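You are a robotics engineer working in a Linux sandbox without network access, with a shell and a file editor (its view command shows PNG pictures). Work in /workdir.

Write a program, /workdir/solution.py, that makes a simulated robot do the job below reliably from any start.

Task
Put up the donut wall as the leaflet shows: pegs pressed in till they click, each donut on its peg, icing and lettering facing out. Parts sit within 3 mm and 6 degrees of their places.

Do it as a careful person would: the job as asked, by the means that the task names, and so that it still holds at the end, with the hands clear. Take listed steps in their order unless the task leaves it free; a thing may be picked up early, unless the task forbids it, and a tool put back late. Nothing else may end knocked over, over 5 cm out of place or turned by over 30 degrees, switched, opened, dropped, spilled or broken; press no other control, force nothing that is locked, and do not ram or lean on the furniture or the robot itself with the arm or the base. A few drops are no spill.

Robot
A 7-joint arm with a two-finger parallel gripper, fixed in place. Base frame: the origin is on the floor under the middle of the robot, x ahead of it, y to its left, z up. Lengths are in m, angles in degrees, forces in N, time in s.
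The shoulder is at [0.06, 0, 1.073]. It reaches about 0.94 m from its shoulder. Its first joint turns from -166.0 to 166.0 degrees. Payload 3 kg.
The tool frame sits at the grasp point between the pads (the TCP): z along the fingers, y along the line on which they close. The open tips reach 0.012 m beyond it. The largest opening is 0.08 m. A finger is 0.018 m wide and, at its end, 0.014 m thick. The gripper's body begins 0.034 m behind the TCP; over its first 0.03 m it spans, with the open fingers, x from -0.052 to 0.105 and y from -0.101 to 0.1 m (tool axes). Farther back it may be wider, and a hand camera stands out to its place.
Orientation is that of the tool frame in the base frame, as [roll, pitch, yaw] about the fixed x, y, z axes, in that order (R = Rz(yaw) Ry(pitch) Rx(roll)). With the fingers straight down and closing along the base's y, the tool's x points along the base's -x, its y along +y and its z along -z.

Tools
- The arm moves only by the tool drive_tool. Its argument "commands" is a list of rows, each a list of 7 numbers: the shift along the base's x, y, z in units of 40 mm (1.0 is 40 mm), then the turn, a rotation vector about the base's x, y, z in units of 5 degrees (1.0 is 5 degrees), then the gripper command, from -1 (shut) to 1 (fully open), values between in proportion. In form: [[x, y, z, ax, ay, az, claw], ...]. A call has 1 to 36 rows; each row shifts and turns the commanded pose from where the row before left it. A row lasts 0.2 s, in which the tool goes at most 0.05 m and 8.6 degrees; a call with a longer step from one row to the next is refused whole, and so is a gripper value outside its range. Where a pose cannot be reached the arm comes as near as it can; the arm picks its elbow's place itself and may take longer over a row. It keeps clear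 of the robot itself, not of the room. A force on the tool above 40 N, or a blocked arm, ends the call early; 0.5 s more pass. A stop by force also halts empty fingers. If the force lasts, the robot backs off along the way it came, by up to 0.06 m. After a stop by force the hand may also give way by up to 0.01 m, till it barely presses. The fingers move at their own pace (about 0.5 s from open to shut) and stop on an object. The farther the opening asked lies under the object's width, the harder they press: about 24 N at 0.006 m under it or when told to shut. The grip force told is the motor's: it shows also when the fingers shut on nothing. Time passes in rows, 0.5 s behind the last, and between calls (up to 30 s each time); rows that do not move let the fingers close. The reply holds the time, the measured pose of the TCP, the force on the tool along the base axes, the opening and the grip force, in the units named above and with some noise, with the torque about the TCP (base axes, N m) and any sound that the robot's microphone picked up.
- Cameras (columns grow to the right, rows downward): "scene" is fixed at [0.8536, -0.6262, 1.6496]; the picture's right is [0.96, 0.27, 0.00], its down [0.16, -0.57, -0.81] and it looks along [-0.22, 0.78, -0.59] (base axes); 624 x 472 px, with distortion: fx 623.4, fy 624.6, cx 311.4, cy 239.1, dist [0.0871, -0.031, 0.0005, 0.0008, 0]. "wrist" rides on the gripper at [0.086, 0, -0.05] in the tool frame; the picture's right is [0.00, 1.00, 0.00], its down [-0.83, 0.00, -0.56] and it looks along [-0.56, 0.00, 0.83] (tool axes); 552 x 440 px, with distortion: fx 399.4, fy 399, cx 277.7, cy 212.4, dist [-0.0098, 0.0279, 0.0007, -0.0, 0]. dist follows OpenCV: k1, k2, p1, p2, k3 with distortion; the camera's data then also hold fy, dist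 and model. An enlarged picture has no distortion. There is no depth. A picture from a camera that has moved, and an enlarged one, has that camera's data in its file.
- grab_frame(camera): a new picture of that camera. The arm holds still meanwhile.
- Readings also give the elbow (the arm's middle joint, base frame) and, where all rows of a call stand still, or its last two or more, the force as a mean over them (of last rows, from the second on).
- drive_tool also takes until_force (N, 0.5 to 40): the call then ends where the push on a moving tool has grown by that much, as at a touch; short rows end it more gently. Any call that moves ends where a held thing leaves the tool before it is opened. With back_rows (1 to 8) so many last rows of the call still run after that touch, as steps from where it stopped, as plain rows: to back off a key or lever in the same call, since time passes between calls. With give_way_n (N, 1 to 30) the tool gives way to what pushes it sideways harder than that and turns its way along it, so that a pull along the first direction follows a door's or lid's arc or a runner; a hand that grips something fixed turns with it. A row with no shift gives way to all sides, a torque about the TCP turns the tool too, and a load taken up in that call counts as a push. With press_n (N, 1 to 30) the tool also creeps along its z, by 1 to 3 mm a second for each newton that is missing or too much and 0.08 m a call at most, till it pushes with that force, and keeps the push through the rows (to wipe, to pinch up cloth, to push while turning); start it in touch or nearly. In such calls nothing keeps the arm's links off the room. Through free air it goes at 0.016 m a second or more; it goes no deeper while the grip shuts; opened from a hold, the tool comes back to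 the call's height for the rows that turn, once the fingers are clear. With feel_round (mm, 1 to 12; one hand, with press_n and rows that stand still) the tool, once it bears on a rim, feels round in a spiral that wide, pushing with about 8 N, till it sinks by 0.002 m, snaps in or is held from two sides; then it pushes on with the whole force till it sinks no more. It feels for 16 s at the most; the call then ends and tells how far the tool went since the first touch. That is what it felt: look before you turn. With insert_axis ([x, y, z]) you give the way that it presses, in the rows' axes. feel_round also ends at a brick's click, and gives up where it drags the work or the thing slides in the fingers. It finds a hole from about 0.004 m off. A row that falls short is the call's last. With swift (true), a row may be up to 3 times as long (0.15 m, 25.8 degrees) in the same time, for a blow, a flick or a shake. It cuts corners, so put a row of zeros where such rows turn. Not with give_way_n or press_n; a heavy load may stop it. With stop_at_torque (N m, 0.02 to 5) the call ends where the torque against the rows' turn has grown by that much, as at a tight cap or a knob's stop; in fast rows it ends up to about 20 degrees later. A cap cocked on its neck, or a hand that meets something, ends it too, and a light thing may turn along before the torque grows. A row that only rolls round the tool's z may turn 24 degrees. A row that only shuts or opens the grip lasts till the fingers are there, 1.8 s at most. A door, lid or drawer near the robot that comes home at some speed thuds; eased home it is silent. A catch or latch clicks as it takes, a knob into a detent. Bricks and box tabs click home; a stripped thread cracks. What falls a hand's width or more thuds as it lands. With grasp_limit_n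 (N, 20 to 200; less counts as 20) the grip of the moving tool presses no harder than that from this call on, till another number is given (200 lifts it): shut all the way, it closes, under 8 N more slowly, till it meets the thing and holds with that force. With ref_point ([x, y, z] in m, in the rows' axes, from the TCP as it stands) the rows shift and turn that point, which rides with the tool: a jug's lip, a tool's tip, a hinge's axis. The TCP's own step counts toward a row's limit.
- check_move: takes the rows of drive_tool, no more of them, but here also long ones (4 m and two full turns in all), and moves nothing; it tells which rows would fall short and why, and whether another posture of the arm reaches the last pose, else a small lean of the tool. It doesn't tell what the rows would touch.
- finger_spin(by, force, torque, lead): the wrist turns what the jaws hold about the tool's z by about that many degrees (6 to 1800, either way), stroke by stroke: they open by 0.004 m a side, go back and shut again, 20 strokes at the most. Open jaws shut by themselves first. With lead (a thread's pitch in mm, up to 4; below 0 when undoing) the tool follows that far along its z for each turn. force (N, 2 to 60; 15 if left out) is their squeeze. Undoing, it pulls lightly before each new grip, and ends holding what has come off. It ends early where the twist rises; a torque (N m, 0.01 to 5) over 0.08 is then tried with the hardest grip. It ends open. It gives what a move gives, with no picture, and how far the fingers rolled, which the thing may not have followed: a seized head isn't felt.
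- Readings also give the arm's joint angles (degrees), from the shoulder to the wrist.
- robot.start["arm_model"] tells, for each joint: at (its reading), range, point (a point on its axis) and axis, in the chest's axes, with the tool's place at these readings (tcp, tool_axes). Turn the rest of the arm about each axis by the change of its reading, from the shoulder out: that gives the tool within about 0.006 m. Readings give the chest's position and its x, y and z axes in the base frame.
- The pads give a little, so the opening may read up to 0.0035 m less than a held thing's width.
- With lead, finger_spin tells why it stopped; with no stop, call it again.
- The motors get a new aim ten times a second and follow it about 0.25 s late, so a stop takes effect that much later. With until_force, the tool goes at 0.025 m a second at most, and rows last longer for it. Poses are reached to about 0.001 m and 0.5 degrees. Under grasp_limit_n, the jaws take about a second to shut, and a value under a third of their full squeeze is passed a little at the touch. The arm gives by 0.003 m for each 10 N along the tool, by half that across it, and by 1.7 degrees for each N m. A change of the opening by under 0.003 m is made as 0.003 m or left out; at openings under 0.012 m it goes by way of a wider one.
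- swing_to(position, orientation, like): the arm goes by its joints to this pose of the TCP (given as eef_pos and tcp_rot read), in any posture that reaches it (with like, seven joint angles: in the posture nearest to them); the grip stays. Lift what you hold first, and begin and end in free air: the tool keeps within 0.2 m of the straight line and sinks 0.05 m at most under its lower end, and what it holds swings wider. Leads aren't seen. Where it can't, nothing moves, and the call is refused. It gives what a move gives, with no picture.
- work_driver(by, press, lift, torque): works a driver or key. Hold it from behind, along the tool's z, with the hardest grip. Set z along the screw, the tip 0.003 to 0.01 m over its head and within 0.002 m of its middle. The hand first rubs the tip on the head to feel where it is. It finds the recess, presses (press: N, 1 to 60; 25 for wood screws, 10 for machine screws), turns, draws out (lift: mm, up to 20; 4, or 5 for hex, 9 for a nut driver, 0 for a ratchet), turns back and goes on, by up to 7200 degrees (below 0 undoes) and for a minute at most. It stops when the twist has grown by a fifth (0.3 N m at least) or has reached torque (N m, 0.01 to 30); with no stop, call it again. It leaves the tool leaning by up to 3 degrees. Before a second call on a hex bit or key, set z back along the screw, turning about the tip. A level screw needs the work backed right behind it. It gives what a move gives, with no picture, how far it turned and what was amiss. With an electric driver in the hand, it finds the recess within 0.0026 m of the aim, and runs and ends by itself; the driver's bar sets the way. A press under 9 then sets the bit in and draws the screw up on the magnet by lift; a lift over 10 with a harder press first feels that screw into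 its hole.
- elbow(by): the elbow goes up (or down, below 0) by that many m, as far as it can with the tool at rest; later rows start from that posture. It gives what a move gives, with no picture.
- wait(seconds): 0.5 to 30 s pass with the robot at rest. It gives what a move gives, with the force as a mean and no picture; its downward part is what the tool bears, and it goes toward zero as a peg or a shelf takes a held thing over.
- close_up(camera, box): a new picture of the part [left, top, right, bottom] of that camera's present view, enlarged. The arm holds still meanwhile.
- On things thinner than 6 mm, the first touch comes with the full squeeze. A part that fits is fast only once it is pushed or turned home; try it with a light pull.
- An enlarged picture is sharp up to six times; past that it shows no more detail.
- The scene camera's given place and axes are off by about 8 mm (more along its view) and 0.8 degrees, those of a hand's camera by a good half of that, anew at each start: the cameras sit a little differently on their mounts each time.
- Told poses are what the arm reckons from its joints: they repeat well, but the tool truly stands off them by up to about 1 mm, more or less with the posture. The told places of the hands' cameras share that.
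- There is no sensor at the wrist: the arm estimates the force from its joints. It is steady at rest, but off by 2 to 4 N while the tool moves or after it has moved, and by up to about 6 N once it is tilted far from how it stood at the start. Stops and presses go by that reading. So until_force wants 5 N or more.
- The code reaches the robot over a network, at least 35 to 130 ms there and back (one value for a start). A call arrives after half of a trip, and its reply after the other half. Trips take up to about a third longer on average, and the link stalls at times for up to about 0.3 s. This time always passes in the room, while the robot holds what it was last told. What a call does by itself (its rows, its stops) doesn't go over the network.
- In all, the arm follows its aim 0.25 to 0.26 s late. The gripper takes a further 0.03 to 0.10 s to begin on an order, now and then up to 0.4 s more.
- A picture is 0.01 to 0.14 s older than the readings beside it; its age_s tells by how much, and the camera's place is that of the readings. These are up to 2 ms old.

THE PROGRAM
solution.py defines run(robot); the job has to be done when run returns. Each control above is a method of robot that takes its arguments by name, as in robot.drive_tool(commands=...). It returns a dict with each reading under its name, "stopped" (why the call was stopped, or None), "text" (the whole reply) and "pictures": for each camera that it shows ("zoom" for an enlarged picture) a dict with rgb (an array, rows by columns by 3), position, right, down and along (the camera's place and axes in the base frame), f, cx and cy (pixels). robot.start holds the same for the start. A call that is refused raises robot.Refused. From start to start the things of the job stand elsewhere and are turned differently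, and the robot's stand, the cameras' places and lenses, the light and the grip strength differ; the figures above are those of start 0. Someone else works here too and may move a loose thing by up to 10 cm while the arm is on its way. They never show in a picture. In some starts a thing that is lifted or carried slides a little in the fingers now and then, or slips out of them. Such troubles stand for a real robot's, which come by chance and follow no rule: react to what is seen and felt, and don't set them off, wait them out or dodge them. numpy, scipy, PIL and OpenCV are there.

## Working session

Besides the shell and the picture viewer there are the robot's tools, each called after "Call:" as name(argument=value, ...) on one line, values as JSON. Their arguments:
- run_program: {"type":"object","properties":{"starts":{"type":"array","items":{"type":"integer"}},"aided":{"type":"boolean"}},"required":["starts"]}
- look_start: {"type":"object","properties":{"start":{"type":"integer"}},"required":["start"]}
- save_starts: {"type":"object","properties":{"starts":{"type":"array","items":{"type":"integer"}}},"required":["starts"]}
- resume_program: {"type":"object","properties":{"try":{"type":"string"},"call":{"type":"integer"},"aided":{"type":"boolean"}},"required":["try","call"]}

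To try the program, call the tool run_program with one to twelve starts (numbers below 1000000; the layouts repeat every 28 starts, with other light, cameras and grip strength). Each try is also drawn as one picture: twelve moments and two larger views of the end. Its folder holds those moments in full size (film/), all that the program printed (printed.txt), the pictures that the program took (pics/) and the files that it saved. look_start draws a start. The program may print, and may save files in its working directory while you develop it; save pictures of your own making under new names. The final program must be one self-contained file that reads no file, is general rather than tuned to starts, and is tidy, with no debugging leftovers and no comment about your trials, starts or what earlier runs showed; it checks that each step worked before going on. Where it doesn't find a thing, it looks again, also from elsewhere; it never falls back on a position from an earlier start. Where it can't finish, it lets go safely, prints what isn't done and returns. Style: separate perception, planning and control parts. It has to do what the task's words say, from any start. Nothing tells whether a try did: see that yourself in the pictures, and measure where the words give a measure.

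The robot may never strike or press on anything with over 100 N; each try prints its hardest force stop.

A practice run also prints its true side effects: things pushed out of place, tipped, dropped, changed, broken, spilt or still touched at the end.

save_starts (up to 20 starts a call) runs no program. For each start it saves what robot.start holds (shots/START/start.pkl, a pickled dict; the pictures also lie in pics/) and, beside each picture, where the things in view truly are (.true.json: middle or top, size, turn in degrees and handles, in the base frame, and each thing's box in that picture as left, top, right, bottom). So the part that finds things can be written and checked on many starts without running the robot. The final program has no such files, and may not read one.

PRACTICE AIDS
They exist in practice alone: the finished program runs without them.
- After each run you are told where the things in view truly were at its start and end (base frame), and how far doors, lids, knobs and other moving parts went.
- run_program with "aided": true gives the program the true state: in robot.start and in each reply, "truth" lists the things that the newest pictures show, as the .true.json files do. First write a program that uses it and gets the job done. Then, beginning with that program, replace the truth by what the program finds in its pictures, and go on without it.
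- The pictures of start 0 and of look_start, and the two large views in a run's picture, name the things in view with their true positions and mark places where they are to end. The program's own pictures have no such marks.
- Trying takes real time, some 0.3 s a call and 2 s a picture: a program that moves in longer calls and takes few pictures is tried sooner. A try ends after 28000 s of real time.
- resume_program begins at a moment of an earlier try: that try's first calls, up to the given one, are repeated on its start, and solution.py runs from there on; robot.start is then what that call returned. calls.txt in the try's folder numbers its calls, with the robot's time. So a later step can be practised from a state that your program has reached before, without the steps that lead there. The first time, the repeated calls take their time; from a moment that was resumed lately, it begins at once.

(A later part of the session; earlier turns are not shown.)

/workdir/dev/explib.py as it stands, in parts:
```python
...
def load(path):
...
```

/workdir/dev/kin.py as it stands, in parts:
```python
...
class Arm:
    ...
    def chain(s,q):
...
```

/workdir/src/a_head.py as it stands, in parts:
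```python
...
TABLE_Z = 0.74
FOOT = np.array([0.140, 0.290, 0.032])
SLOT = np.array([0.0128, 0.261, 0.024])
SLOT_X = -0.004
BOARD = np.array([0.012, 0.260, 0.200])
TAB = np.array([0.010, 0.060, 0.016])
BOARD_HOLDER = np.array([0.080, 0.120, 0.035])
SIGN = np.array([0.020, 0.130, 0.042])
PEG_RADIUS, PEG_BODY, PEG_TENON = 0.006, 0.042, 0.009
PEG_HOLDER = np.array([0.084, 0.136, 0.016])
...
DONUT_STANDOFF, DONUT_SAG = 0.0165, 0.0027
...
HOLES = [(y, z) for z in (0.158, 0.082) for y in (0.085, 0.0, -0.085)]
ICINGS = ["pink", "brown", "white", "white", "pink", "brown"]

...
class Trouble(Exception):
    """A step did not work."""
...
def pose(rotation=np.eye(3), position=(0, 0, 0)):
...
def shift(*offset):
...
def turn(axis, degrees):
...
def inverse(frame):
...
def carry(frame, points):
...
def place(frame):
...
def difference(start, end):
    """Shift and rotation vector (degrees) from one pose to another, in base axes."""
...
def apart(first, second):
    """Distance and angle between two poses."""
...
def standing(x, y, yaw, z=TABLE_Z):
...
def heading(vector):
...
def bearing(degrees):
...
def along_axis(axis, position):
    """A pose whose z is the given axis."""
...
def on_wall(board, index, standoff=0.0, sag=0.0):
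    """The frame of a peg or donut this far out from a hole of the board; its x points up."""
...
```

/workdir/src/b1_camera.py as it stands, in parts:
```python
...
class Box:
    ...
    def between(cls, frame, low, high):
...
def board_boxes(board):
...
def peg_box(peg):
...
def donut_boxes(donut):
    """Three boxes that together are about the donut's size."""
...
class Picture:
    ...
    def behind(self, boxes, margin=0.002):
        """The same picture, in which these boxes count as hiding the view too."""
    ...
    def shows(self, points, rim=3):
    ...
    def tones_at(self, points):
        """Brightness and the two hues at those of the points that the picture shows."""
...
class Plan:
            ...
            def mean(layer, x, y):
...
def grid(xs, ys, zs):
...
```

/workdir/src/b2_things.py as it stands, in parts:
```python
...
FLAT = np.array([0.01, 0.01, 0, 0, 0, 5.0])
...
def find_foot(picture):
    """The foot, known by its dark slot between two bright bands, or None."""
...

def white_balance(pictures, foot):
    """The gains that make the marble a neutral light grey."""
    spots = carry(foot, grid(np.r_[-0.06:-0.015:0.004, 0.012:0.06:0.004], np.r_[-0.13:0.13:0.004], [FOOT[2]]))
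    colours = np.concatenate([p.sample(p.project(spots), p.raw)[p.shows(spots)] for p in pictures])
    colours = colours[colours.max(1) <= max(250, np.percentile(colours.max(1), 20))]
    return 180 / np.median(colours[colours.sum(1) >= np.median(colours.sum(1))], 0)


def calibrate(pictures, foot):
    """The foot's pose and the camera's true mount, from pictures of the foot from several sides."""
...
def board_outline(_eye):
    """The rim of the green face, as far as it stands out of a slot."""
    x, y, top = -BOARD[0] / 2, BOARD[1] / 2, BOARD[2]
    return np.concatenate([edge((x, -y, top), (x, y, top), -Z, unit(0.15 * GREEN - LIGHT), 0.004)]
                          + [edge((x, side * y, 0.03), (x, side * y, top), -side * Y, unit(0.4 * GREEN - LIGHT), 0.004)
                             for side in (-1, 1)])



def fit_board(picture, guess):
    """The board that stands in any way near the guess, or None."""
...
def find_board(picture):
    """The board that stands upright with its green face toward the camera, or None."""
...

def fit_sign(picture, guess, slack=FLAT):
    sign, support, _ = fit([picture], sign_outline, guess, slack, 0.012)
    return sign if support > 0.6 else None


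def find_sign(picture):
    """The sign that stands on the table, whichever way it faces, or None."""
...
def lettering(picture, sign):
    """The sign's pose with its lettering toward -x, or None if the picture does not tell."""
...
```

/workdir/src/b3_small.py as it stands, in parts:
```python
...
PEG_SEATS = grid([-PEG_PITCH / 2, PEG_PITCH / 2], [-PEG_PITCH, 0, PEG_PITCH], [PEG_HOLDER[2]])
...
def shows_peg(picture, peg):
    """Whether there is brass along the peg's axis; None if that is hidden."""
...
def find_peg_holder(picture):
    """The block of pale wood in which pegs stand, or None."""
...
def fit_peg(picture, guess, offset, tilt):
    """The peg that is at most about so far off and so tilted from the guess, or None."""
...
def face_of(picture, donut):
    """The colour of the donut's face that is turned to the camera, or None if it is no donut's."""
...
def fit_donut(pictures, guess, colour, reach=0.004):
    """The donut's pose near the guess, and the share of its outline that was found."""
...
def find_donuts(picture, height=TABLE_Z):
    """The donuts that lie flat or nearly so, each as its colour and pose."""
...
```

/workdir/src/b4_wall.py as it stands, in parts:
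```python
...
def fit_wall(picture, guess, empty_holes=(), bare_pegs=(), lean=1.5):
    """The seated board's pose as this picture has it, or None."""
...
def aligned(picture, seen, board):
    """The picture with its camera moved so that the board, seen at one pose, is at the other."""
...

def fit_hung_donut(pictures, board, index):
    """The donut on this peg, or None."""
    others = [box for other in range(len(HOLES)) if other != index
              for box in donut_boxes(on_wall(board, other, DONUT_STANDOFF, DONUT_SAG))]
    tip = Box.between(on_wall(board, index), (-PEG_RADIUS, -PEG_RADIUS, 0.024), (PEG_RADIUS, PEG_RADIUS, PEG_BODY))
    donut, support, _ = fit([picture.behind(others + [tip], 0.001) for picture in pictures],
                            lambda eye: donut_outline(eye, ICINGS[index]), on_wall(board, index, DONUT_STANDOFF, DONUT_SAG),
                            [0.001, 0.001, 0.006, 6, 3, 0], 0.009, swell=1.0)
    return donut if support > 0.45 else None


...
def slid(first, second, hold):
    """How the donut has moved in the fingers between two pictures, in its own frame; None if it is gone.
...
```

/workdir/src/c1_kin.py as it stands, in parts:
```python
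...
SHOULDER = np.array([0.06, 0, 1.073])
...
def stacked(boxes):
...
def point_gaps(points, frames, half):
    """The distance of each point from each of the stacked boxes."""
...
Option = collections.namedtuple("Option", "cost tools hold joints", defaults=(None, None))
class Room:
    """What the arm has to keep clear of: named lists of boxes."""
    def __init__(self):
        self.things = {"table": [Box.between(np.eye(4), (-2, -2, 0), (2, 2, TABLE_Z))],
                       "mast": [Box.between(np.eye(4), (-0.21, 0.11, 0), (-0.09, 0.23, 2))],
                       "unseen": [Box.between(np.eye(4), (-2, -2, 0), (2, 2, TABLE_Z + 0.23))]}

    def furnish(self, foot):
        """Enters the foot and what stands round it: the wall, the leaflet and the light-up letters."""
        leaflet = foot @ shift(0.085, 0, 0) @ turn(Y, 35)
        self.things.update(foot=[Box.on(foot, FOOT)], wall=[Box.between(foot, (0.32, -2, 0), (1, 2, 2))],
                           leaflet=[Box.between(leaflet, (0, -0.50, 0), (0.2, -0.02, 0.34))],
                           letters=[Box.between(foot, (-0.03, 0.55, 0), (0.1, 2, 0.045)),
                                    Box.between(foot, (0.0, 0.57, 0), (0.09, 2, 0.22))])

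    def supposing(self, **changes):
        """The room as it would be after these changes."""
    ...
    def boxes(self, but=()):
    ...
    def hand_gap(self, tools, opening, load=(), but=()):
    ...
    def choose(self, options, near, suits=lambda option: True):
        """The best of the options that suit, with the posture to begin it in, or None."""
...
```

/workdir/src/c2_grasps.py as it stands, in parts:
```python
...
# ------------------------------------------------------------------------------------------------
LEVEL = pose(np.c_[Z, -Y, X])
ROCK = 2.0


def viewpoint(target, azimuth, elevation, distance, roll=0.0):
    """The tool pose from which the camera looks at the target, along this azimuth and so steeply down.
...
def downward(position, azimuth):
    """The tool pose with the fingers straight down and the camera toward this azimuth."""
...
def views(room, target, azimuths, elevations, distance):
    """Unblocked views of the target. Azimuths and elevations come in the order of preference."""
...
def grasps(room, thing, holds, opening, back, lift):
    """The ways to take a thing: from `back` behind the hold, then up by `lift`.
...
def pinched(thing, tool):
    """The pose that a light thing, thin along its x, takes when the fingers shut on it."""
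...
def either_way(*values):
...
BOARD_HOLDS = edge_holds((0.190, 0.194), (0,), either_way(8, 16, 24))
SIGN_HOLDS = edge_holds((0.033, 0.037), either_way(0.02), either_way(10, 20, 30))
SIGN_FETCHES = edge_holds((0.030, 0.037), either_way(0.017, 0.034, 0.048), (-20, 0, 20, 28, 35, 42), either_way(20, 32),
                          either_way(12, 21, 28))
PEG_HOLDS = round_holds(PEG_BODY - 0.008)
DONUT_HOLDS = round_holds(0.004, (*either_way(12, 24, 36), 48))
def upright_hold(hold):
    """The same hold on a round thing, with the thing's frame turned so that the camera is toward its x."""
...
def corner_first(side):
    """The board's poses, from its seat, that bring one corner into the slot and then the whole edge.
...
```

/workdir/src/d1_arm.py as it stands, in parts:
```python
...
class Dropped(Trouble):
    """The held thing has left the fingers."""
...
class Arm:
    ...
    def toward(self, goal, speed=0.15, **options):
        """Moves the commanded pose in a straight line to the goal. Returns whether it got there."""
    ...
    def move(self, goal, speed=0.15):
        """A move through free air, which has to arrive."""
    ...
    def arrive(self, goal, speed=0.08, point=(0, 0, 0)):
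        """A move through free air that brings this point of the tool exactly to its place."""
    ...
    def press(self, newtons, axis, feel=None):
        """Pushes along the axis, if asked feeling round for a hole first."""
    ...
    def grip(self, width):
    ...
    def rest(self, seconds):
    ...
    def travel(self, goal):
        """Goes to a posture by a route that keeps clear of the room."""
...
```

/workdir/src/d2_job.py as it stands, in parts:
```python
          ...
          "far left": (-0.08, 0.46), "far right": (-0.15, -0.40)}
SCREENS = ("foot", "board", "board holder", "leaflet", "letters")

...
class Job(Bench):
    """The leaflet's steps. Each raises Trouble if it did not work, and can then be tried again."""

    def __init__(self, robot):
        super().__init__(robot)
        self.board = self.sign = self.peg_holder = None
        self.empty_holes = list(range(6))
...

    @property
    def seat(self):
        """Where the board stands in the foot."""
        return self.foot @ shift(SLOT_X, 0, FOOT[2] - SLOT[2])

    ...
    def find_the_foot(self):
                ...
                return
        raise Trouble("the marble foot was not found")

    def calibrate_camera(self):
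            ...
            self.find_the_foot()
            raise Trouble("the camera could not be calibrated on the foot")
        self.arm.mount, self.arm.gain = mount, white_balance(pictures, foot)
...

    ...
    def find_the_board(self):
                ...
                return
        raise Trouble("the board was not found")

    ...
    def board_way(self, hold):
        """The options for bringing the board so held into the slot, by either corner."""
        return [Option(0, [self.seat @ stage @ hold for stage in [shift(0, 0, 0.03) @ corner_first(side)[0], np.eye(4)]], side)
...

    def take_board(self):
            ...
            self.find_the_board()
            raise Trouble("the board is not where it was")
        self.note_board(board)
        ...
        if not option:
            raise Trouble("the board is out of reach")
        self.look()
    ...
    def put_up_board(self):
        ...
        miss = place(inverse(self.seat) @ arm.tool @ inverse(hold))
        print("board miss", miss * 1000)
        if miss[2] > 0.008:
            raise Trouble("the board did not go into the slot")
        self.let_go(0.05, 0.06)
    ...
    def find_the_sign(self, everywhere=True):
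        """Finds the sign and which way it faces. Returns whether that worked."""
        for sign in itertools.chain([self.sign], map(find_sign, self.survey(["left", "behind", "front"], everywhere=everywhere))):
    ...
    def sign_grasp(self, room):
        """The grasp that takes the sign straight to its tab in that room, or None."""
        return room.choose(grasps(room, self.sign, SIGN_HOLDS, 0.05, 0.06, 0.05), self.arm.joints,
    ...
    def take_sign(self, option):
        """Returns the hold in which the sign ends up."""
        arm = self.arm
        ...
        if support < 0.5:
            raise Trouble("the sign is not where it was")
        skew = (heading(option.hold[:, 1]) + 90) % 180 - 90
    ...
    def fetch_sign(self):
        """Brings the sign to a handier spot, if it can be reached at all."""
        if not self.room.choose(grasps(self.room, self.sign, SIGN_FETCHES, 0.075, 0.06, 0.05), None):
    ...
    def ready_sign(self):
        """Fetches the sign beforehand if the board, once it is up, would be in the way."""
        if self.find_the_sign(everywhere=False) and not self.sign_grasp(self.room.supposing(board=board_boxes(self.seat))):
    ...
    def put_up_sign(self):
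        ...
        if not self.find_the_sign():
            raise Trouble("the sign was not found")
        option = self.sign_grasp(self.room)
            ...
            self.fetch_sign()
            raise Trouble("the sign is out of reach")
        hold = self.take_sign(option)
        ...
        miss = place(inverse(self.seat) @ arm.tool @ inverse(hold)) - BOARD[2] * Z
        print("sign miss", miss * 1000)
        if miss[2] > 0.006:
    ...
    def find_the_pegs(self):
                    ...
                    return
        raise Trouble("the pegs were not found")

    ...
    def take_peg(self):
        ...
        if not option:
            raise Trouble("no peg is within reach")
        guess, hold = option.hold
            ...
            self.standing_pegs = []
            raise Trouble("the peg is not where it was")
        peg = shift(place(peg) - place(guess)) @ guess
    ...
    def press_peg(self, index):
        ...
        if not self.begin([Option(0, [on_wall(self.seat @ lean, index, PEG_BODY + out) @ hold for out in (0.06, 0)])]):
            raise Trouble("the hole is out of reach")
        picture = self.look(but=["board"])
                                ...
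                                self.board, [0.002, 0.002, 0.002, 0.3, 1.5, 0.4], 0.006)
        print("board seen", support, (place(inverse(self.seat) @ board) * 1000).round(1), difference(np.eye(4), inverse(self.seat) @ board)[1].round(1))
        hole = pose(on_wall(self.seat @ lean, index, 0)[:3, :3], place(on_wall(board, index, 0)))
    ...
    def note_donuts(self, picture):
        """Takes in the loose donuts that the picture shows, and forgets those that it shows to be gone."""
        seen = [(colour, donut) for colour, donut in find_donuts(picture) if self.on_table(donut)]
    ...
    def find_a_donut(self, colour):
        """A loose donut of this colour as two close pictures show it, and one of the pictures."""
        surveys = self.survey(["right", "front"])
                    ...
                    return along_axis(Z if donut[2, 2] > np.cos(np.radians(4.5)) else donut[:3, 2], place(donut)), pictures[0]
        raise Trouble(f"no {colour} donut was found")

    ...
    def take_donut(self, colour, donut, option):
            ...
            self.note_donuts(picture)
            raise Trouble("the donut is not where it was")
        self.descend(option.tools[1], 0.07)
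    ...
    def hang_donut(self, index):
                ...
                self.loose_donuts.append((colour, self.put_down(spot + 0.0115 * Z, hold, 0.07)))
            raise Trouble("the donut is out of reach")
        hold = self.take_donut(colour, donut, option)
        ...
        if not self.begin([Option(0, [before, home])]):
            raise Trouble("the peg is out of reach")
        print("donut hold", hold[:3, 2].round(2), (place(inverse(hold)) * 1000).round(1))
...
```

```bash
cd /workdir && cp src/d2_job.py dev/old_d2_job.py && cat > src/d2_bench.py <<'EOF'


# ------------------------------------------------------------------------------------------------
# Control: looking and handling
# ------------------------------------------------------------------------------------------------
SURVEY = {"left": (-0.05, 0.30), "right": (-0.08, -0.27), "front": (-0.15, 0.0), "behind": (0.12, 0.16),
          "far left": (-0.08, 0.46), "far right": (-0.15, -0.40)}
SCREENS = ("foot", "board", "board holder", "leaflet", "letters", "hung sign", "hung donuts", "load")


class Bench:
    """The table and what is known to be on it; finds things, takes them and puts them down."""

    def __init__(self, robot):
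        self.room = Room()
        self.arm = Arm(robot, self.room)
        self.table = None

    def look(self, but=()):
        """A picture in which the big things that are known, but for those named, count as hiding the view."""
        picture = self.arm.look()
        things = {**self.room.things, "load": [box.moved(picture.tool) for box in self.arm.load.boxes]}
        return picture.behind([box for name in SCREENS if name not in but for box in things.get(name, [])], 0.003)

    def begin(self, options, suits=lambda option: True):
        """Goes to the beginning of the best option, and returns that option or None."""
        option = self.room.choose(options, self.arm.joints, suits)
        if option:
            self.arm.travel(option.joints)
        return option

    def view(self, target, azimuths, elevations, distance, but=()):
        """A picture of the target from the handiest of these directions, or None."""
        for further in (0, 0.06, 0.14):
            if self.begin(views(self.room, target, azimuths, elevations, distance + further)):
                return self.look(but)
        return None

    def close_views(self, target, distance, elevations=(62, 72, 50), but=()):
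        """Pictures of the target, each from another side."""
        azimuths = heading(target - SHOULDER) + np.array([-45, 45, -20, 20, 0, -70, 70, -100, 100, -135, 135, 180])
        for _ in range(3):
            picture = len(azimuths) and self.view(target, azimuths, elevations, distance, but)
            if not picture:
                return
            yield picture
            askew = np.abs(np.sin(np.radians(azimuths - heading(target - picture.eye))))
            azimuths = azimuths[np.argsort(-askew)][:np.sum(askew > 0.6)]

    def survey(self, first, but=(), everywhere=True):
        """Wide pictures of the table: of the parts named first, then of the others, then from other sides."""
        names = list(first) + [name for name in SURVEY if name not in first and everywhere]
        for side, distance in ((0, 0.52), (50, 0.42))[:1 + everywhere]:
            for name in names:
                target = carry(self.table, (*SURVEY[name], 0))
                azimuths = heading(target - SHOULDER) + np.array([side, -side, side + 25, -side - 25])
                picture = self.view(target, azimuths, (78, 70, 62, 54), distance, but)
                if picture:
                    yield picture

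    def on_table(self, thing):
        x, y, _ = carry(inverse(self.table), place(thing))
        return -0.31 < x < 0.31 and -0.47 < y < 0.7

    def descend(self, tool, width):
        """Brings the open fingers round a thing; raises if they meet something on the way."""
        arm = self.arm
        arm.width = width
        arm.move(tool @ shift(0, 0, -0.03))
        if not arm.toward(tool, 0.05, until_force=9):
            arm.move(arm.tool @ shift(0, 0, -0.04))
            raise Trouble("the fingers met something")
        arm.arrive(tool)

    def hold(self, boxes, present, upright=False):
        """Notes that the things in these boxes are now in the hand."""
        back = inverse(self.arm.tool)
        self.arm.load = Load([box.moved(back) for box in boxes], back[:3, 2] if upright else None, present, self.arm.tool)

    def pinch(self, tool, width, thickness, boxes, upright=False):
        """Takes hold of a rigid thing of this thickness."""
        arm = self.arm
        self.descend(tool, width)
        arm.grip(0)
        if abs(arm.opening - thickness) > 0.004:
            self.let_go(width, 0.06)
            raise Trouble("the fingers missed their hold")
        self.hold(boxes, lambda: arm.opening > 0.005, upright)

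    def let_go(self, width, back):
        """Opens the fingers and draws the hand back along them."""
        self.arm.load = Load()
        self.arm.grip(width)
        self.arm.move(self.arm.aim @ shift(0, 0, -back))

    def set_down(self, tool):
        """Lowers the held thing from above this pose of the tool till it stands, and lets go of it."""
        self.arm.toward(shift(0, 0, -0.002) @ tool, 0.05, until_force=6)
        self.let_go(min(self.arm.opening + 0.022, 0.08), 0.06)

    def put_back(self):
        """Returns the held thing to where it was taken; failing that, sets it down where it is."""
        arm, origin = self.arm, self.arm.load.origin
        try:
            if self.begin([Option(0, [shift(0, 0, 0.05) @ origin, origin])]):
                arm.arrive(shift(0, 0, 0.03) @ origin)
        finally:
            if arm.load.boxes:
                self.set_down(shift(0, 0, (place(origin) - place(arm.tool))[2]) @ arm.tool)

    def free_spot(self, radius):
        """A bare, handy part of the table with so much room round it."""
        spots = carry(self.table, grid(np.r_[-0.24:-0.1:0.02], np.r_[-0.4:0.36:0.02], [0]))
        reach = np.linalg.norm((spots - SHOULDER)[:, :2], axis=1)
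        space = point_gaps(spots + 0.01 * Z, *stacked(self.room.boxes(but=("table", "unseen")))).min(1) - radius
        disc = np.array([ring * bearing(angle) for ring in np.arange(0, radius + 0.001, 0.01) for angle in range(0, 360, 15)])
        for picture in self.survey(["front"]):
            bare = np.array([bare_share(picture, spot + disc) for spot in spots])
            cost = 10 * (1 - bare) + np.abs(reach - 0.52) - 3 * np.minimum(space, 0.06)
            cost[(bare < 0.97) | (space < 0) | (reach < 0.38) | (reach > 0.72)] = np.inf
            if np.isfinite(cost.min()):
                return spots[np.argmin(cost)]
        raise Trouble("found no free spot on the table")

    def put_down(self, spot, hold):
        """Sets the held thing down with its frame's origin on the spot, turned as is handiest. Returns its pose."""
        tools = [shift(spot) @ turn(Z, yaw) @ hold for yaw in range(0, 360, 20)]
        gaps = self.room.hand_gap(tools, 0.07, self.arm.load.boxes, but=("table", "unseen"))
        option = self.begin([Option(20 * max(0.04 - gap, 0), [shift(0, 0, 0.06) @ tool, tool])
                             for tool, gap in zip(tools, gaps) if gap > 0.005])
        if not option:
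            raise Trouble("found no way to put a thing down")
        self.arm.move(shift(0, 0, 0.02) @ option.tools[1])
        self.set_down(option.tools[1])
        return option.tools[1] @ inverse(hold)
EOF
cat > src/d3_job.py <<'EOF'


# ------------------------------------------------------------------------------------------------
# Control: the job
# ------------------------------------------------------------------------------------------------
WALL = ("board", "foot")


class Job(Bench):
    """The leaflet's steps. Each raises Trouble if it did not work, and can then be tried again."""

    def __init__(self, robot):
        super().__init__(robot)
        self.foot = self.board = self.sign = self.peg_holder = None
        self.standing_pegs, self.loose_donuts = [], []
        self.board_up = self.sign_up = False
        self.pegs_in, self.donuts_on = set(), set()
        self.hole_offsets, self.flaws = [], []

    @property
    def seat(self):
        """Where the board stands in the foot."""
        return self.foot @ shift(SLOT_X, 0, FOOT[2] - SLOT[2])

    @property
    def ahead(self):
        return heading(self.foot[:, 0])

    # The foot ------------------------------------------------------------------------------------
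    def find_the_foot(self):
        arm = self.arm
        arm.move(shift(0, 0, max(1.15 - place(arm.tool)[2], 0)) @ arm.tool)
        for distance, azimuth in itertools.product((0.62, 0.48), (40, 5, 75, -25, 105, -55)):
            picture = self.view(SHOULDER * (1, 1, 0) + distance * bearing(azimuth) + TABLE_Z * Z, [azimuth], [74, 66], 0.58,
                                but=["foot"])
            foot = picture and find_foot(picture)
            if foot is not None:
                self.note_foot(foot)
                if self.table is None:
                    self.table, arm.gain = self.foot, white_balance([picture], foot)
                    self.room.furnish(self.table)
                return
        raise Trouble("the marble foot was not found")

    def note_foot(self, foot):
        self.foot = standing(*place(foot)[:2], heading(foot[:, 0]))
        self.room.things["foot"] = [Box.on(self.foot, FOOT)]

    def calibrate_camera(self):
        pictures = []
        for azimuths, elevations, distance, roll in CALIBRATION_VIEWS:
            options = [Option(0.2 * (i + j) + 0.01 * abs(twist),
                              [viewpoint(carry(self.foot, FOOT[2] * Z), self.ahead + azimuth, elevation, distance, roll + twist)])
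                       for i, azimuth in enumerate(azimuths) for j, elevation in enumerate(elevations) for twist in either_way(30)]
            if self.begin([option for option in options if self.room.hand_gap(option.tools, 0.08)[0] > 0.02]):
                pictures.append(self.look(but=["foot"]))
        foot, mount, support = calibrate(pictures, self.foot) if len(pictures) > 2 else (None, None, 0)
        if support < 0.75:
            self.find_the_foot()
            raise Trouble("the camera could not be calibrated on the foot")
        self.arm.mount, self.arm.gain = mount, white_balance(pictures, foot)
        self.note_foot(foot)

    # The board -----------------------------------------------------------------------------------
    def find_the_board(self):
        for picture in self.survey(["left"], but=["board", "board holder"]):
            board = find_board(picture)
            if board is not None:
                self.note_board(board)
                self.room.expect_unseen(0.06)
                return
        raise Trouble("the board was not found")

    def note_board(self, board):
        self.board = board
        self.room.things["board"] = board_boxes(board)
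        if apart(board, self.seat)[0] > 0.05:
            self.room.things["board holder"] = [Box.on(board @ shift(0, 0, -0.008), BOARD_HOLDER)]

    def see_board(self):
        """Measures the board from close by, wherever it stands."""
        picture = self.view(carry(self.board, 0.12 * Z), heading(self.board[:, 0]) + np.array(either_way(25, 45)), (50, 60),
                            0.36, but=[*WALL, "board holder"])
        at_foot = apart(self.board, self.seat)[0] < 0.05
        board = picture and (fit_board(picture, self.board) if at_foot else find_board(picture))
        if board is None:
            self.find_the_board()
            raise Trouble("the board is not where it was")
        self.note_board(board)

    def board_ways(self, hold):
        """The options for bringing the board so held into the slot, by either corner."""
        return [Option(0, [self.seat @ stage @ hold for stage in [shift(0, 0, 0.03) @ corner_first(side)[0], np.eye(4)]], side)
                for side in (1, -1)]

    def take_board(self):
        arm, later = self.arm, self.room.supposing(board=[])
        option = self.begin(grasps(self.room, self.board, BOARD_HOLDS, 0.05, 0.06, 0.05),
                            lambda option: later.choose(self.board_ways(option.hold), None))
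        if not option:
            raise Trouble("the board is out of reach")
        self.look()  # DEV
        self.pinch(option.tools[1], 0.05, BOARD[0], board_boxes(self.board), upright=True)
        hold = inverse(self.board) @ arm.tool
        self.room.things["board"] = []
        arm.move(shift(0, 0, 0.05) @ arm.aim, speed=0.08)
        return hold

    def slot_board(self, hold, side):
        """Lowers the held board into the slot. Returns how far it stays above its seat."""
        arm = self.arm
        stages = [self.seat @ stage @ hold for stage in corner_first(side)]
        arm.arrive(stages[0])
        if all(arm.toward(stage, 0.02, until_force=14) for stage in stages[1:]):
            arm.toward(shift(0, 0, -0.005) @ self.seat @ hold, 0.02, until_force=8)
        print("board miss", (place(inverse(self.seat) @ arm.tool @ inverse(hold)) * 1000).round(1))  # DEV
        return place(inverse(self.seat) @ arm.tool @ inverse(hold))[2]

    def board_seated(self):
        way, twist = difference(np.eye(4), inverse(self.seat) @ self.board)
        print("board seen", (way * 1000).round(1), twist.round(1))  # DEV
        return np.linalg.norm(way[:2]) < 0.008 and way[2] < 0.004 and abs(twist[0]) < 1.2

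    def put_up_board(self):
        arm = self.arm
        self.see_board()
        if not self.board_seated():
            hold, tried = self.take_board(), []
            for _ in range(4):
                option = self.begin([way._replace(cost=5 * tried.count(way.hold)) for way in self.board_ways(hold)])
                if not option:
                    raise Trouble("the slot is out of reach")
                if not shows_foot(self.look(but=["foot"]), self.foot):
                    self.put_back()
                    self.note_board(self.board)
                    self.find_the_foot()
                    self.calibrate_camera()
                    raise Trouble("the foot is not where it was")
                if self.slot_board(hold, option.hold) < 0.017:
                    break
                tried.append(option.hold)
                arm.move(shift(0, 0, 0.05) @ arm.tool, speed=0.08)
            else:
                raise Trouble("the board did not go into the slot")
            self.note_board(arm.tool @ inverse(hold))
            self.let_go(0.05, 0.06)
            self.see_board()
            if not self.board_seated():
                raise Trouble("the board is not down in the slot")
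        self.board_up = True
        self.note_wall(self.seat)

    # The wall as it stands -----------------------------------------------------------------------
    def note_wall(self, board):
        """Takes over how the seated board leans, and enters what is on it."""
        self.board = self.seat @ turn(Y, np.clip(lean_of(board), -ROCK, ROCK))
        self.room.things.update({
            "board": board_boxes(self.board),
            "hung sign": [Box.on(self.board @ shift(0, 0, BOARD[2]), SIGN)] * self.sign_up,
            "hung pegs": [peg_box(on_wall(self.board, index)) for index in self.pegs_in],
            "hung donuts": [box for index in self.donuts_on for box in donut_boxes(donut_place(self.board, index))]})

    def see_wall(self, picture):
        """The board's pose as this picture has it."""
        board = fit_wall(picture, self.board, set(range(len(HOLES))) - self.pegs_in, self.pegs_in - self.donuts_on)
        if board is None:
            raise Trouble("the board is not where it was")
        print("wall", (place(inverse(self.seat) @ board) * 1000).round(1), difference(np.eye(4), inverse(self.seat) @ board)[1].round(1))  # DEV
        self.note_wall(board)
        return board

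    def wall_views(self, sides):
        """Pictures of the wall from the front and so far to the sides, in all of which the board is at self.board."""
        pictures, boards = [], []
        for side in sides:
            picture = self.view(carry(self.seat, (-0.02, 0, 0.135)), self.ahead + side + np.array(either_way(10, 20)),
                                (45, 53, 61), 0.32, but=[*WALL, "hung sign", "hung donuts"])
            if picture:
                boards.append(self.see_wall(picture.behind(self.room.things["hung sign"] + self.room.things["hung donuts"])))
                pictures.append(picture)
        if not pictures:
            raise Trouble("found no view of the wall")
        self.note_wall(self.seat @ turn(Y, np.mean([lean_of(board) for board in boards])))
        return [aligned(picture, board, self.board) for picture, board in zip(pictures, boards)]

    def for_the_hand(self, board):
        """Where the hand finds the board that the camera shows at this pose, going by the pegs that went in."""
        return board @ shift(0, *np.median(self.hole_offsets + [(0, 0.0012)], 0))

    # The sign ------------------------------------------------------------------------------------
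    def find_the_sign(self, everywhere=True):
        """Finds the sign and which way it faces. Returns whether that worked."""
        for sign in itertools.chain([self.sign], map(find_sign, self.survey(["left", "behind", "front"], everywhere=everywhere))):
            if sign is None or not self.on_table(sign):
                continue
            self.note_sign(sign)
            across = heading(sign[:, 0]) + (180 if sign[:2, 0] @ (place(sign) - SHOULDER)[:2] < 0 else 0)
            for sides in ([0, 180, 30, -30, 150, -150], [180, 45, -45, 135, -135]):
                picture = self.view(carry(sign, 0.02 * Z), across + np.array(sides), (55, 65, 42), 0.22)
                for close in (find_sign(picture), fit_sign(picture, sign)) if picture else ():
                    facing = None if close is None else lettering(picture, close)
                    if facing is not None:
                        self.note_sign(facing)
                        return True
        self.note_sign(None)
        return False

    def note_sign(self, sign):
        self.sign = sign
        self.room.things["sign"] = [] if sign is None else [Box.on(sign, SIGN)]

    def sign_way(self, hold):
        return [Option(0, [self.seat @ shift(0, 0, BOARD[2] + rise) @ hold for rise in (0.04, 0)])]

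    def sign_grasp(self, room):
        """The grasp that takes the sign straight to its tab in that room, or None."""
        return room.choose(grasps(room, self.sign, SIGN_HOLDS, 0.05, 0.06, 0.05), self.arm.joints,
                           lambda option: room.choose(self.sign_way(option.hold), None))

    def take_sign(self, option, width):
        """Returns the hold in which the sign ends up."""
        arm = self.arm
        arm.travel(option.joints)
        sign = fit_sign(self.look(), self.sign, [0.003, 0.003, 0, 0, 0, 1], 0.005)
        if sign is None:
            raise Trouble("the sign is not where it was")
        tool = sign @ option.hold
        sign = pinched(sign, tool)
        self.pinch(tool, width, SIGN[0], [Box.on(sign, SIGN)], upright=True)
        hold = inverse(sign) @ arm.tool
        self.room.things["sign"] = []
        arm.move(shift(0, 0, 0.05) @ arm.aim, speed=0.1)
        return hold

    def fetch_sign(self):
        """Brings the sign to a handier spot, if it can be reached at all."""
        for width, back in ((0.075, 0.06), (0.07, 0.05), (0.062, 0.04)):
            options = grasps(self.room, self.sign, SIGN_FETCHES, width, back, 0.05)
            if self.room.choose(options, None):
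                spot = self.free_spot(0.07)
                hold = self.take_sign(self.room.choose(options, self.arm.joints), width)
                self.note_sign(self.put_down(spot, hold))
                return

    def ready_sign(self):
        """Fetches the sign beforehand if the board, once it is up, would be in the way."""
        if self.find_the_sign(everywhere=False) and not self.sign_grasp(self.room.supposing(board=board_boxes(self.seat))):
            self.fetch_sign()

    def sign_error(self, pictures):
        """How far the sign is off its place on the tab, or None if it is not there."""
        home = self.board @ shift(0, 0, BOARD[2])
        sign = fit_hung_sign(pictures, home)
        print("sign seen", sign is not None and [part.round(4) for part in difference(np.eye(4), inverse(home) @ sign)])  # DEV
        return None if sign is None else apart(sign, home)

    def put_up_sign(self):
        arm = self.arm
        if not self.find_the_sign():
            raise Trouble("the sign was not found")
        option = self.sign_grasp(self.room)
        if not option:
            self.fetch_sign()
            raise Trouble("the sign is out of reach")
        hold = self.take_sign(option, 0.05)
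        option = self.begin(self.sign_way(hold))
        if not option:
            raise Trouble("the tab is out of reach")
        picture = self.look(but=["load"])  # DEV
        held = fit_sign(picture, picture.tool @ inverse(hold), [0, 0.004, 0.004, 6, 0, 0], 0.006)  # DEV
        print("sign in hand", held is not None and [part.round(4) for part in difference(np.eye(4), hold @ inverse(picture.tool) @ held)])  # DEV
        seated = option.tools[1]
        arm.arrive(shift(0, 0, TAB[2] + 0.005) @ seated)
        arm.toward(shift(0, 0, -0.004) @ seated, 0.02, until_force=7)
        for feel in (3, 6):
            print("sign miss", (difference(seated, arm.tool)[0] * 1000).round(1))  # DEV
            if difference(seated, arm.tool)[0][2] > 0.006:
                arm.press(8, -Z, feel)
        if difference(seated, arm.tool)[0][2] > 0.008:
            arm.move(shift(0, 0, 0.03) @ arm.tool, speed=0.05)
            raise Trouble("the sign did not go onto the tab")
        self.sign_up = True
        self.note_sign(None)
        self.note_wall(self.board)
        self.let_go(0.05, 0.06)
        self.sign_error(self.wall_views([0]))

    # The pegs ------------------------------------------------------------------------------------
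    def find_the_pegs(self):
        for holder in itertools.chain([self.peg_holder], map(find_peg_holder, self.survey(["left", "front"]))):
            if holder is None or not self.on_table(holder):
                continue
            for picture in itertools.islice(self.close_views(carry(holder, 0.03 * Z), 0.25), 2):
                close = find_peg_holder(picture)
                if close is not None:
                    seats = [close @ shift(seat) for seat in PEG_SEATS]
                    self.peg_holder = close
                    self.note_pegs([seat for seat in seats if shows_peg(picture, seat) is not False])
                    self.room.expect_unseen(0.022)
                    return
        raise Trouble("the pegs were not found")

    def note_pegs(self, pegs):
        self.standing_pegs = pegs
        self.room.things["pegs"] = [Box.on(self.peg_holder, PEG_HOLDER)] + [peg_box(peg) for peg in pegs]

    def take_peg(self):
        arm = self.arm
        if not self.standing_pegs:
            self.find_the_pegs()
        options = []
        for peg in self.standing_pegs:
            in_the_way = 8 * carry(inverse(self.foot), place(peg))[1]
            options += [option._replace(cost=option.cost + in_the_way, hold=(peg, option.hold))
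                        for option in grasps(self.room, peg, PEG_HOLDS, 0.03, 0.055, 0.03)]
        option = self.begin(options)
        if not option:
            raise Trouble("no peg is within reach")
        (guess, hold), pegs, self.standing_pegs = option.hold, self.standing_pegs, []
        peg = fit_peg(self.look(), guess, 0.003, 0)
        if peg is None:
            raise Trouble("the peg is not where it was")
        self.pinch(peg @ hold, 0.03, 2 * PEG_RADIUS, [peg_box(peg)])
        self.note_pegs([other for other in pegs if other is not guess])
        hold = upright_hold(inverse(peg) @ arm.tool)
        arm.move(shift(0, 0, 0.02) @ arm.aim, speed=0.04)
        arm.move(shift(0, 0, 0.045) @ arm.aim)
        return hold

    def push_home(self, hole, hold, feel):
        """Presses the held peg into the hole. Returns whether it is fast; if not, it is out again."""
        arm, axis = self.arm, -hole[:3, 2]
        near, touching = (hole @ shift(0, 0, PEG_TENON + gap) @ hold for gap in (0.008, 0))
        arm.arrive(near, point=place(inverse(hold)))
        arm.clicked = False
        arm.toward(touching, 0.02)
        arm.press(8, axis, feel)
        for newtons in (10, 13):
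            if not arm.clicked:
                arm.press(newtons, axis)
        print("peg", arm.clicked, (place(inverse(hole) @ arm.tool @ inverse(hold)) * 1000).round(1))  # DEV
        if arm.clicked:
            return True
        home = carry(inverse(hole), place(arm.tool @ inverse(hold)))[2] < 0
        if home:
            arm.toward(shift(-0.004 * axis) @ arm.tool, 0.02)
        return not arm.toward(near, 0.02, until_force=6 if home else 14) and home

    def press_peg(self, index):
        arm = self.arm
        hold = self.take_peg()
        option = self.begin([Option(0, [on_wall(self.seat, index, out) @ hold for out in (0.06, 0)])])
        if not option:
            raise Trouble("the hole is out of reach")
        for feel in (3, 5, 7):
            picture = self.look(but=[*WALL, "load"])  # DEV
            held = fit_peg(picture, picture.tool @ inverse(hold), 0.002, 0)  # DEV
            print("peg in hand", held is not None and (place(hold @ inverse(picture.tool) @ held) * 1000).round(1))  # DEV
            board = self.see_wall(picture.behind([box.moved(picture.tool) for box in arm.load.boxes]))
            hole = pose(on_wall(self.seat @ turn(Y, ROCK / 2), index)[:3, :3], place(on_wall(self.for_the_hand(board), index)))
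            if self.push_home(hole, hold, feel):
                break
            arm.move(option.tools[0])
        else:
            raise Trouble("the peg did not click in")
        self.hole_offsets.append(carry(inverse(board), place(arm.tool @ inverse(hold)))[1:] - HOLES[index])
        self.pegs_in.add(index)
        self.note_wall(self.board)
        arm.toward(shift(0.002 * hole[:3, 2]) @ arm.tool, 0.02)
        self.let_go(0.03, 0.08)

    # The donuts ----------------------------------------------------------------------------------
    def note_donuts(self, donuts):
        self.loose_donuts = donuts
        self.room.things["donuts"] = [box for _, donut in donuts for box in donut_boxes(donut)]

    def see_donuts(self, picture):
        """Takes in the loose donuts that the picture shows, and forgets those that it shows to be gone."""
        def gone(colour, donut):
            return picture.shows(carry(donut, grid([-0.03, 0.03], [-0.03, 0.03], [0]))).all() and face_of(picture, donut) != colour

        seen = [(colour, donut) for colour, donut in find_donuts(picture) if self.on_table(donut)]
        self.note_donuts(seen + [(colour, donut) for colour, donut in self.loose_donuts
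                                 if all(apart(donut, other)[0] > 0.035 for _, other in seen) and not gone(colour, donut)])
        return seen

    def other_donuts(self, donut):
        return [(colour, other) for colour, other in self.loose_donuts if apart(other, donut)[0] > 0.02]

    def find_a_donut(self, colour):
        """A loose donut of this colour as two close pictures show it, and one of the pictures."""
        surveys = self.survey(["right", "front"])
        for _ in range(24):
            known = [donut for icing, donut in self.loose_donuts if icing == colour]
            if not known:
                picture = next(surveys, None)
                if picture is None:
                    break
                self.see_donuts(picture)
                continue
            guess, pictures = min(known, key=lambda donut: apart(donut, shift(SHOULDER))[0]), []
            for picture in itertools.islice(self.close_views(place(guess), 0.16, (48, 58, 38, 68)), 2):
                near = [donut for icing, donut in self.see_donuts(picture) if icing == colour and apart(donut, guess)[0] < 0.012]
                if not near:
                    break
                pictures.append(picture)
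                guess = near[0]
            else:
                donut, support = fit_donut(pictures, guess, colour) if pictures else (guess, 0)
                if support > 0.4:
                    return along_axis(Z if donut[2, 2] > np.cos(np.radians(4.5)) else donut[:3, 2], place(donut)), pictures[0]
                self.note_donuts(self.other_donuts(guess))
        raise Trouble(f"no {colour} donut was found")

    def donut_grasps(self, donut, picture):
        """Grasps of the donut; those that bring a fingertip down on the slate cost more."""
        others = [box for _, other in self.other_donuts(donut) for box in donut_boxes(other)]
        options = []
        for option in grasps(self.room.supposing(donuts=others), donut, DONUT_HOLDS, 0.07, 0.06, 0.06):
            tips = carry(option.tools[1], grid([-0.011, 0, 0.011], [-0.052, -0.04, -0.03, 0.03, 0.04, 0.052], [0.012]))
            low = tips[:, 2].min() < TABLE_Z + 0.008 and donut[2, 2] > 0.999
            options.append(option._replace(cost=option.cost + 12 * low * slate_share(picture, tips)))
        return options

    def clasp(self, donut, tool, width):
        """Takes gentle hold of a donut. Returns a function that tells the hold from a picture, or None if it is lost."""
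        arm = self.arm
        self.descend(tool, width)
        arm.grip(0.058)
        arm.grip(0.0465)
        if arm.squeeze < 1:
            arm.grip(0.0433)
        print("clasp", arm.opening, arm.squeeze)  # DEV
        if arm.squeeze < 0.7:
            self.let_go(width, 0.06)
            raise Trouble("the fingers missed the donut")
        hold, first = upright_hold(inverse(donut) @ arm.tool), arm.look()

        def hold_in(picture):
            motion = slid(first, picture, hold)
            return None if motion is None else inverse(motion) @ hold

        self.hold(donut_boxes(donut), lambda: hold_in(arm.look()) is not None)
        return hold_in

    def take_donut(self, colour, donut, option):
        arm = self.arm
        arm.travel(option.joints)
        picture = self.look()
        again, support = fit_donut([picture], donut, colour)
        if support < 0.4 or apart(again, donut)[0] > 0.005 or face_of(picture, again) != colour:
            self.see_donuts(picture)
            raise Trouble("the donut is not where it was")
        hold_in = self.clasp(donut, option.tools[1], 0.07)
        self.note_donuts(self.other_donuts(donut))
        arm.move(shift(0, 0, 0.06) @ arm.aim, speed=0.1)
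        return hold_in

    def donut_way(self, index, hold):
        tools = [on_wall(self.board, index, out) @ hold for out in (0.085, DONUT_STANDOFF)]
        return [Option(0, tools)] if self.room.hand_gap(tools, 0.064, but=["hung donuts"]).min() > 0.002 else []

    def release_donut(self, peg, hold, hold_in):
        """Brings the held donut, which is round the peg or before it, to its place, and lets go of it there."""
        arm = self.arm
        arm.load = arm.load._replace(present=None)
        for _ in range(2):
            arm.arrive(peg @ shift(0, 0, DONUT_STANDOFF) @ hold, 0.04, place(inverse(hold)))
            now = hold_in(arm.look())
            if now is None or apart(inverse(now), inverse(hold))[0] < 0.001:
                break
            hold = now
        self.let_go(0.064, 0.08)

    def hang_donut(self, index):
        arm, colour = self.arm, ICINGS[index]
        donut, picture = self.find_a_donut(colour)
        options = self.donut_grasps(donut, picture)
        option = self.room.choose(options, arm.joints,
                                  lambda option: self.room.choose(self.donut_way(index, upright_hold(option.hold)), None))
        if not option:
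            spot, option = self.free_spot(0.045), self.room.choose(options, arm.joints)
            if option:
                self.take_donut(colour, donut, option)
                self.note_donuts(self.loose_donuts + [(colour, self.put_down(spot + 0.0125 * Z, option.hold))])
            raise Trouble("the donut is out of reach")
        hold_in = self.take_donut(colour, donut, option)
        if not self.begin(self.donut_way(index, upright_hold(option.hold))):
            raise Trouble("the peg is out of reach")
        picture = self.look(but=[*WALL, "load"])
        hold = hold_in(picture)
        if hold is None:
            self.look()  # DEV
            arm.load = Load()
            raise Dropped("the donut has left the fingers")
        picture = picture.behind([box.moved(picture.tool) for box in arm.load.boxes])
        board = self.see_wall(picture)
        seen = fit_peg(picture, on_wall(board, index), 0, 3)  # DEV
        print("target peg", seen is not None and difference(np.eye(4), inverse(on_wall(board, index)) @ seen)[1].round(1))  # DEV
        peg = on_wall(self.for_the_hand(board), index)
        arm.arrive(peg @ shift(0, 0, 0.058) @ hold, point=place(inverse(hold)))
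        self.release_donut(peg, hold, hold_in)
        if face_of(self.look(but=WALL), donut_place(board, index)) != colour:
            if fit_hung_donut(self.wall_views([-30, 30]), self.board, index) is None:
                raise Dropped("the donut did not stay on its peg")
        self.donuts_on.add(index)
        self.note_wall(self.board)

    # Truing up -----------------------------------------------------------------------------------
    def move_donut(self, index, donut):
        """Takes hold of a hung donut again and brings it to its place."""
        room = self.room.supposing(**{"hung donuts": [box for other in self.donuts_on - {index}
                                                      for box in donut_boxes(donut_place(self.board, other))]})
        holds = [(cost, hold) for cost, hold in DONUT_HOLDS if hold[0, 0] > 0 and abs(hold[0, 1]) < 0.01]
        offset = inverse(on_wall(self.board, index)) @ donut
        offset = pose(turn(X, difference(np.eye(4), offset)[1][0])[:3, :3], (-DONUT_SAG, 0, offset[2, 3]))
        option = self.begin(grasps(room, on_wall(self.board, index) @ offset, holds, 0.066, 0.07, 0))
        if not option:
            raise Trouble("the hung donut is out of reach")
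        peg = on_wall(self.for_the_hand(self.see_wall(self.look(but=WALL))), index)
        hold_in = self.clasp(peg @ offset, peg @ offset @ option.hold, 0.066)
        self.arm.load = Load()
        self.arm.arrive(peg @ shift(DONUT_SAG, 0, 0) @ offset @ option.hold, 0.02)
        self.release_donut(peg, option.hold, hold_in)

    def right_board(self):
        """Pushes the board upright by the end of its top middle peg."""
        arm = self.arm
        tools = [[on_wall(self.for_the_hand(self.seat), 1, PEG_BODY + 0.012 + out) @ downward((0, 0, 0), 0) @ turn(Y, tilt)
                  for out in (0.05, 0.014, -0.002)] for tilt in either_way(15)]
        option = self.begin([Option(rank, way) for rank, way in enumerate(tools)])
        if not option:
            raise Trouble("the board is out of reach")
        arm.grip(0)
        arm.arrive(option.tools[1])
        arm.toward(option.tools[2], 0.01, until_force=9)
        arm.move(option.tools[0], speed=0.05)
        arm.grip(0.05)

    def inspect(self, allowed):
        """Measures the wall and notes its flaws. Returns the donuts that are further off than allowed."""
        pictures, astray, self.flaws = self.wall_views([-30, 30, 0]), {}, []
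        if self.sign_up and self.sign_error(pictures) is None:
            self.flaws.append("the sign is not seen on its tab")
        for index in sorted(self.donuts_on):
            donut = fit_hung_donut(pictures, self.board, index)
            if donut is None:
                print("donut", index, "not seen")  # DEV
                if all(face_of(picture, donut_place(self.board, index)) != ICINGS[index] for picture in pictures):
                    self.donuts_on.remove(index)
                continue
            way, twist = difference(np.eye(4), inverse(donut_place(self.board, index)) @ donut)
            print("donut", index, (way * 1000).round(1), twist.round(1))  # DEV
            if abs(way[2]) > allowed or abs(twist[0]) > 3.5:
                astray[index] = donut
            if abs(way[2]) > 0.003 or abs(twist[0]) > 6:
                self.flaws.append(f"donut {index + 1} is off its place")
        print("lean", round(lean_of(self.board), 2))  # DEV
        self.note_wall(self.board)
        return astray

    # The whole -----------------------------------------------------------------------------------
    def attempt(self, step, *arguments, tries=6):
        """Tries a step till it works. Returns whether it did."""
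        for _ in range(tries):
            try:
                if self.arm.load.boxes:
                    self.put_back()
                step(*arguments)
                return True
            except Trouble as trouble:
                print(f"{step.__name__}: {trouble}")
                if isinstance(trouble, Dropped):
                    self.arm.rest(2)
                    self.arm.robot.grab_frame(camera="scene")  # DEV
                    self.look()  # DEV
        return False

    def true_up(self):
        for allowed in (0.0012, 0.0018, 0.0024, 1):
            for index in sorted(self.pegs_in - self.donuts_on):
                self.attempt(self.hang_donut, index)
            hung = len(self.donuts_on)
            astray = self.inspect(allowed)
            if allowed == 1 or not astray and len(self.donuts_on) == hung:
                break
            for index, donut in astray.items():
                self.attempt(self.move_donut, index, donut, tries=1)
        if lean_of(self.board) < -0.9 and 1 in self.pegs_in:
            self.attempt(self.right_board, tries=2)
            self.inspect(1)

    def do(self):
        if not all(self.attempt(step) for step in (self.find_the_foot, self.find_the_board, self.calibrate_camera)):
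            return
        self.attempt(self.ready_sign, tries=3)
        if not self.attempt(self.put_up_board):
            return
        self.attempt(self.put_up_sign)
        for index in PEG_ORDER:
            self.attempt(self.press_peg, index)
        self.attempt(self.true_up, tries=2)
EOF
rm src/d2_job.py
python - <<'EOF'
import re
def sub(f,a,b):
    s=open(f).read(); assert a in s,(f,a); open(f,'w').write(s.replace(a,b,1))
sub('src/a_head.py','ICINGS = [','PEG_ORDER = [0, 1, 2, 5, 4, 3]\nICINGS = [')
s=open('src/a_head.py').read().rstrip('\n')+'''


def donut_place(board, index):
    return on_wall(board, index, DONUT_STANDOFF, DONUT_SAG)


def lean_of(board):
    """How far the board leans back."""
    return -np.degrees(np.arcsin(board[2, 0]))


'''
open('src/a_head.py','w').write(s)
sub('src/b2_things.py','def white_balance(','''def shows_foot(picture, foot):
    """Whether the foot is still at this pose."""
    moved, support, _ = fit([picture], foot_outline, foot, [0.003, 0.003, 0.001, 0, 0, 0.3], 0.005)
    print("foot refit", round(support, 2), (place(inverse(foot) @ moved) * 1000).round(1))  # DEV
    return support > 0.35


def white_balance(''')
sub('src/b2_things.py','''def fit_sign(picture, guess, slack=FLAT):
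    sign, support, _ = fit([picture], sign_outline, guess, slack, 0.012)
    return sign if support > 0.6 else None''','''def fit_sign(picture, guess, slack=FLAT, reach=0.012):
    sign, support, _ = fit([picture], sign_outline, guess, slack, reach)
    return sign if support > 0.55 else None''')
sub('src/b2_things.py','''            for side in (-1, 1)])



''','''            for side in (-1, 1)])


''') if '''            for side in (-1, 1)])



''' in open('src/b2_things.py').read() else None
sub('src/b4_wall.py','def fit_hung_donut(','''def fit_hung_sign(pictures, home):
    """The sign on its tab with the lettering out, or None."""
    sign, support, _ = fit(pictures, sign_outline, home, [0.001, 0.004, 0.008, 4, 1, 1], 0.012, swell=1.0)
    facings = [lettering(picture, sign) for picture in pictures]
    return sign if support > 0.5 and any(facing is not None and facing[:, 0] @ sign[:, 0] > 0 for facing in facings) else None


def fit_hung_donut(''')
sub('src/b4_wall.py','donut_boxes(on_wall(board, other, DONUT_STANDOFF, DONUT_SAG))','donut_boxes(donut_place(board, other))')
sub('src/b4_wall.py','on_wall(board, index, DONUT_STANDOFF, DONUT_SAG),','donut_place(board, index),')
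s=open('src/b3_small.py').read().rstrip('\n')+'''


def bare_share(picture, points):
    """The share of these points at which the picture shows the table's wood."""
    _, warm, gold = picture.tones_at(points)
    return np.sum((np.abs(warm - 17) < 8) & (np.abs(gold + 2) < 10)) / len(points)


def slate_share(picture, points):
    """The share of these points under which the picture shows the slate."""
    _, warm, _ = picture.tones_at(points * (1, 1, 0) + (TABLE_Z + 0.007) * Z)
    return np.sum(warm < 8) / max(len(warm), 1)
'''
open('src/b3_small.py','w').write(s)
sub('src/c1_kin.py',''',
                       "unseen": [Box.between(np.eye(4), (-2, -2, 0), (2, 2, TABLE_Z + 0.23))]}

    def furnish(self, foot):
        """Enters the foot and what stands round it: the wall, the leaflet and the light-up letters."""''','''}
        self.expect_unseen(0.23)

    def expect_unseen(self, height):
        """Things that have not been found yet may be this tall."""
        self.things["unseen"] = [Box.between(np.eye(4), (-2, -2, 0), (2, 2, TABLE_Z + height))]

    def furnish(self, foot):
        """Enters what stands round the foot: the wall, the leaflet and the light-up letters."""''')
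sub('src/c1_kin.py','foot=[Box.on(foot, FOOT)], wall=','wall=')
sub('src/c2_grasps.py','''LEVEL = pose(np.c_[Z, -Y, X])
ROCK = 2.0
''','''# How far the board can rock in its slot.
ROCK = 2.0
# Azimuths from straight ahead, elevations, distance and roll.
CALIBRATION_VIEWS = [((0, 25, -25), (74, 66), 0.5, 0), ((0,), (60, 52), 0.32, 0), ((-90, -65), (62, 70, 80), 0.28, 0),
                     ((0,), (70, 62, 54), 0.30, 180), ((90, 65), (62, 70, 80), 0.28, 0)]
''')
EOF
grep -n "LEVEL" src/*.py; sh mk.sh; python -m pyflakes solution.py 2>/dev/null | head; python dev/notes.py 'foot refit|sign refit' runs/019* | grep refit | head -30; sed -n '/def fit_peg/,/^$/p' src/b3_small.py
```

```text
  35 foot refit 1.0 [-0.3709 -0.851  -0.0923]
  52 sign refit 0.8404255319148937 [0.321  0.2947 0.    ]
  33 foot refit 1.0 [-0.2572 -0.8169 -1.8928]
  49 sign refit 0.8297872340425532 [-0.8503 -0.0998  0.    ]
  36 foot refit 1.0 [-0.5141  1.0316 -0.1219]
  52 sign refit 1.0 [-0.118  -0.3437  0.    ]
  34 foot refit 1.0 [-0.4635 -1.3643  0.0971]
  51 sign refit 0.9361702127659575 [-0.9605 -0.361   0.    ]
  33 foot refit 1.0 [-0.4828  0.7994  0.0501]
  51 sign refit 1.0 [-0.048   0.2281  0.    ]
  33 foot refit 1.0 [-0.1195 -0.2458 -0.021 ]
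  50 sign refit 1.0 [-0.3574  0.4388  0.    ]
  46 foot refit 1.0 [ 0.2065 -0.1199 -0.7905]
  65 sign refit 1.0 [-0.7789  0.2047  0.    ]
  37 foot refit 1.0 [ 0.1924  0.3935 -0.4228]
  54 sign refit 0.8191489361702128 [ 0.6318 -0.1898  0.    ]
  40 foot refit 1.0 [-0.0011 -0.3309 -1.6082]
  40 foot refit 1.0 [-0.3399 -0.0236 -0.0138]
def fit_peg(picture, guess, offset, tilt):
    """The peg that is at most about so far off and so tilted from the guess, or None."""
    peg, support, _ = fit([picture], peg_outline, guess, [offset, offset, 0, tilt, tilt, 0], 0.006, swell=1.0)
    return peg if support > 0.55 and shows_peg(picture, peg) else None
```

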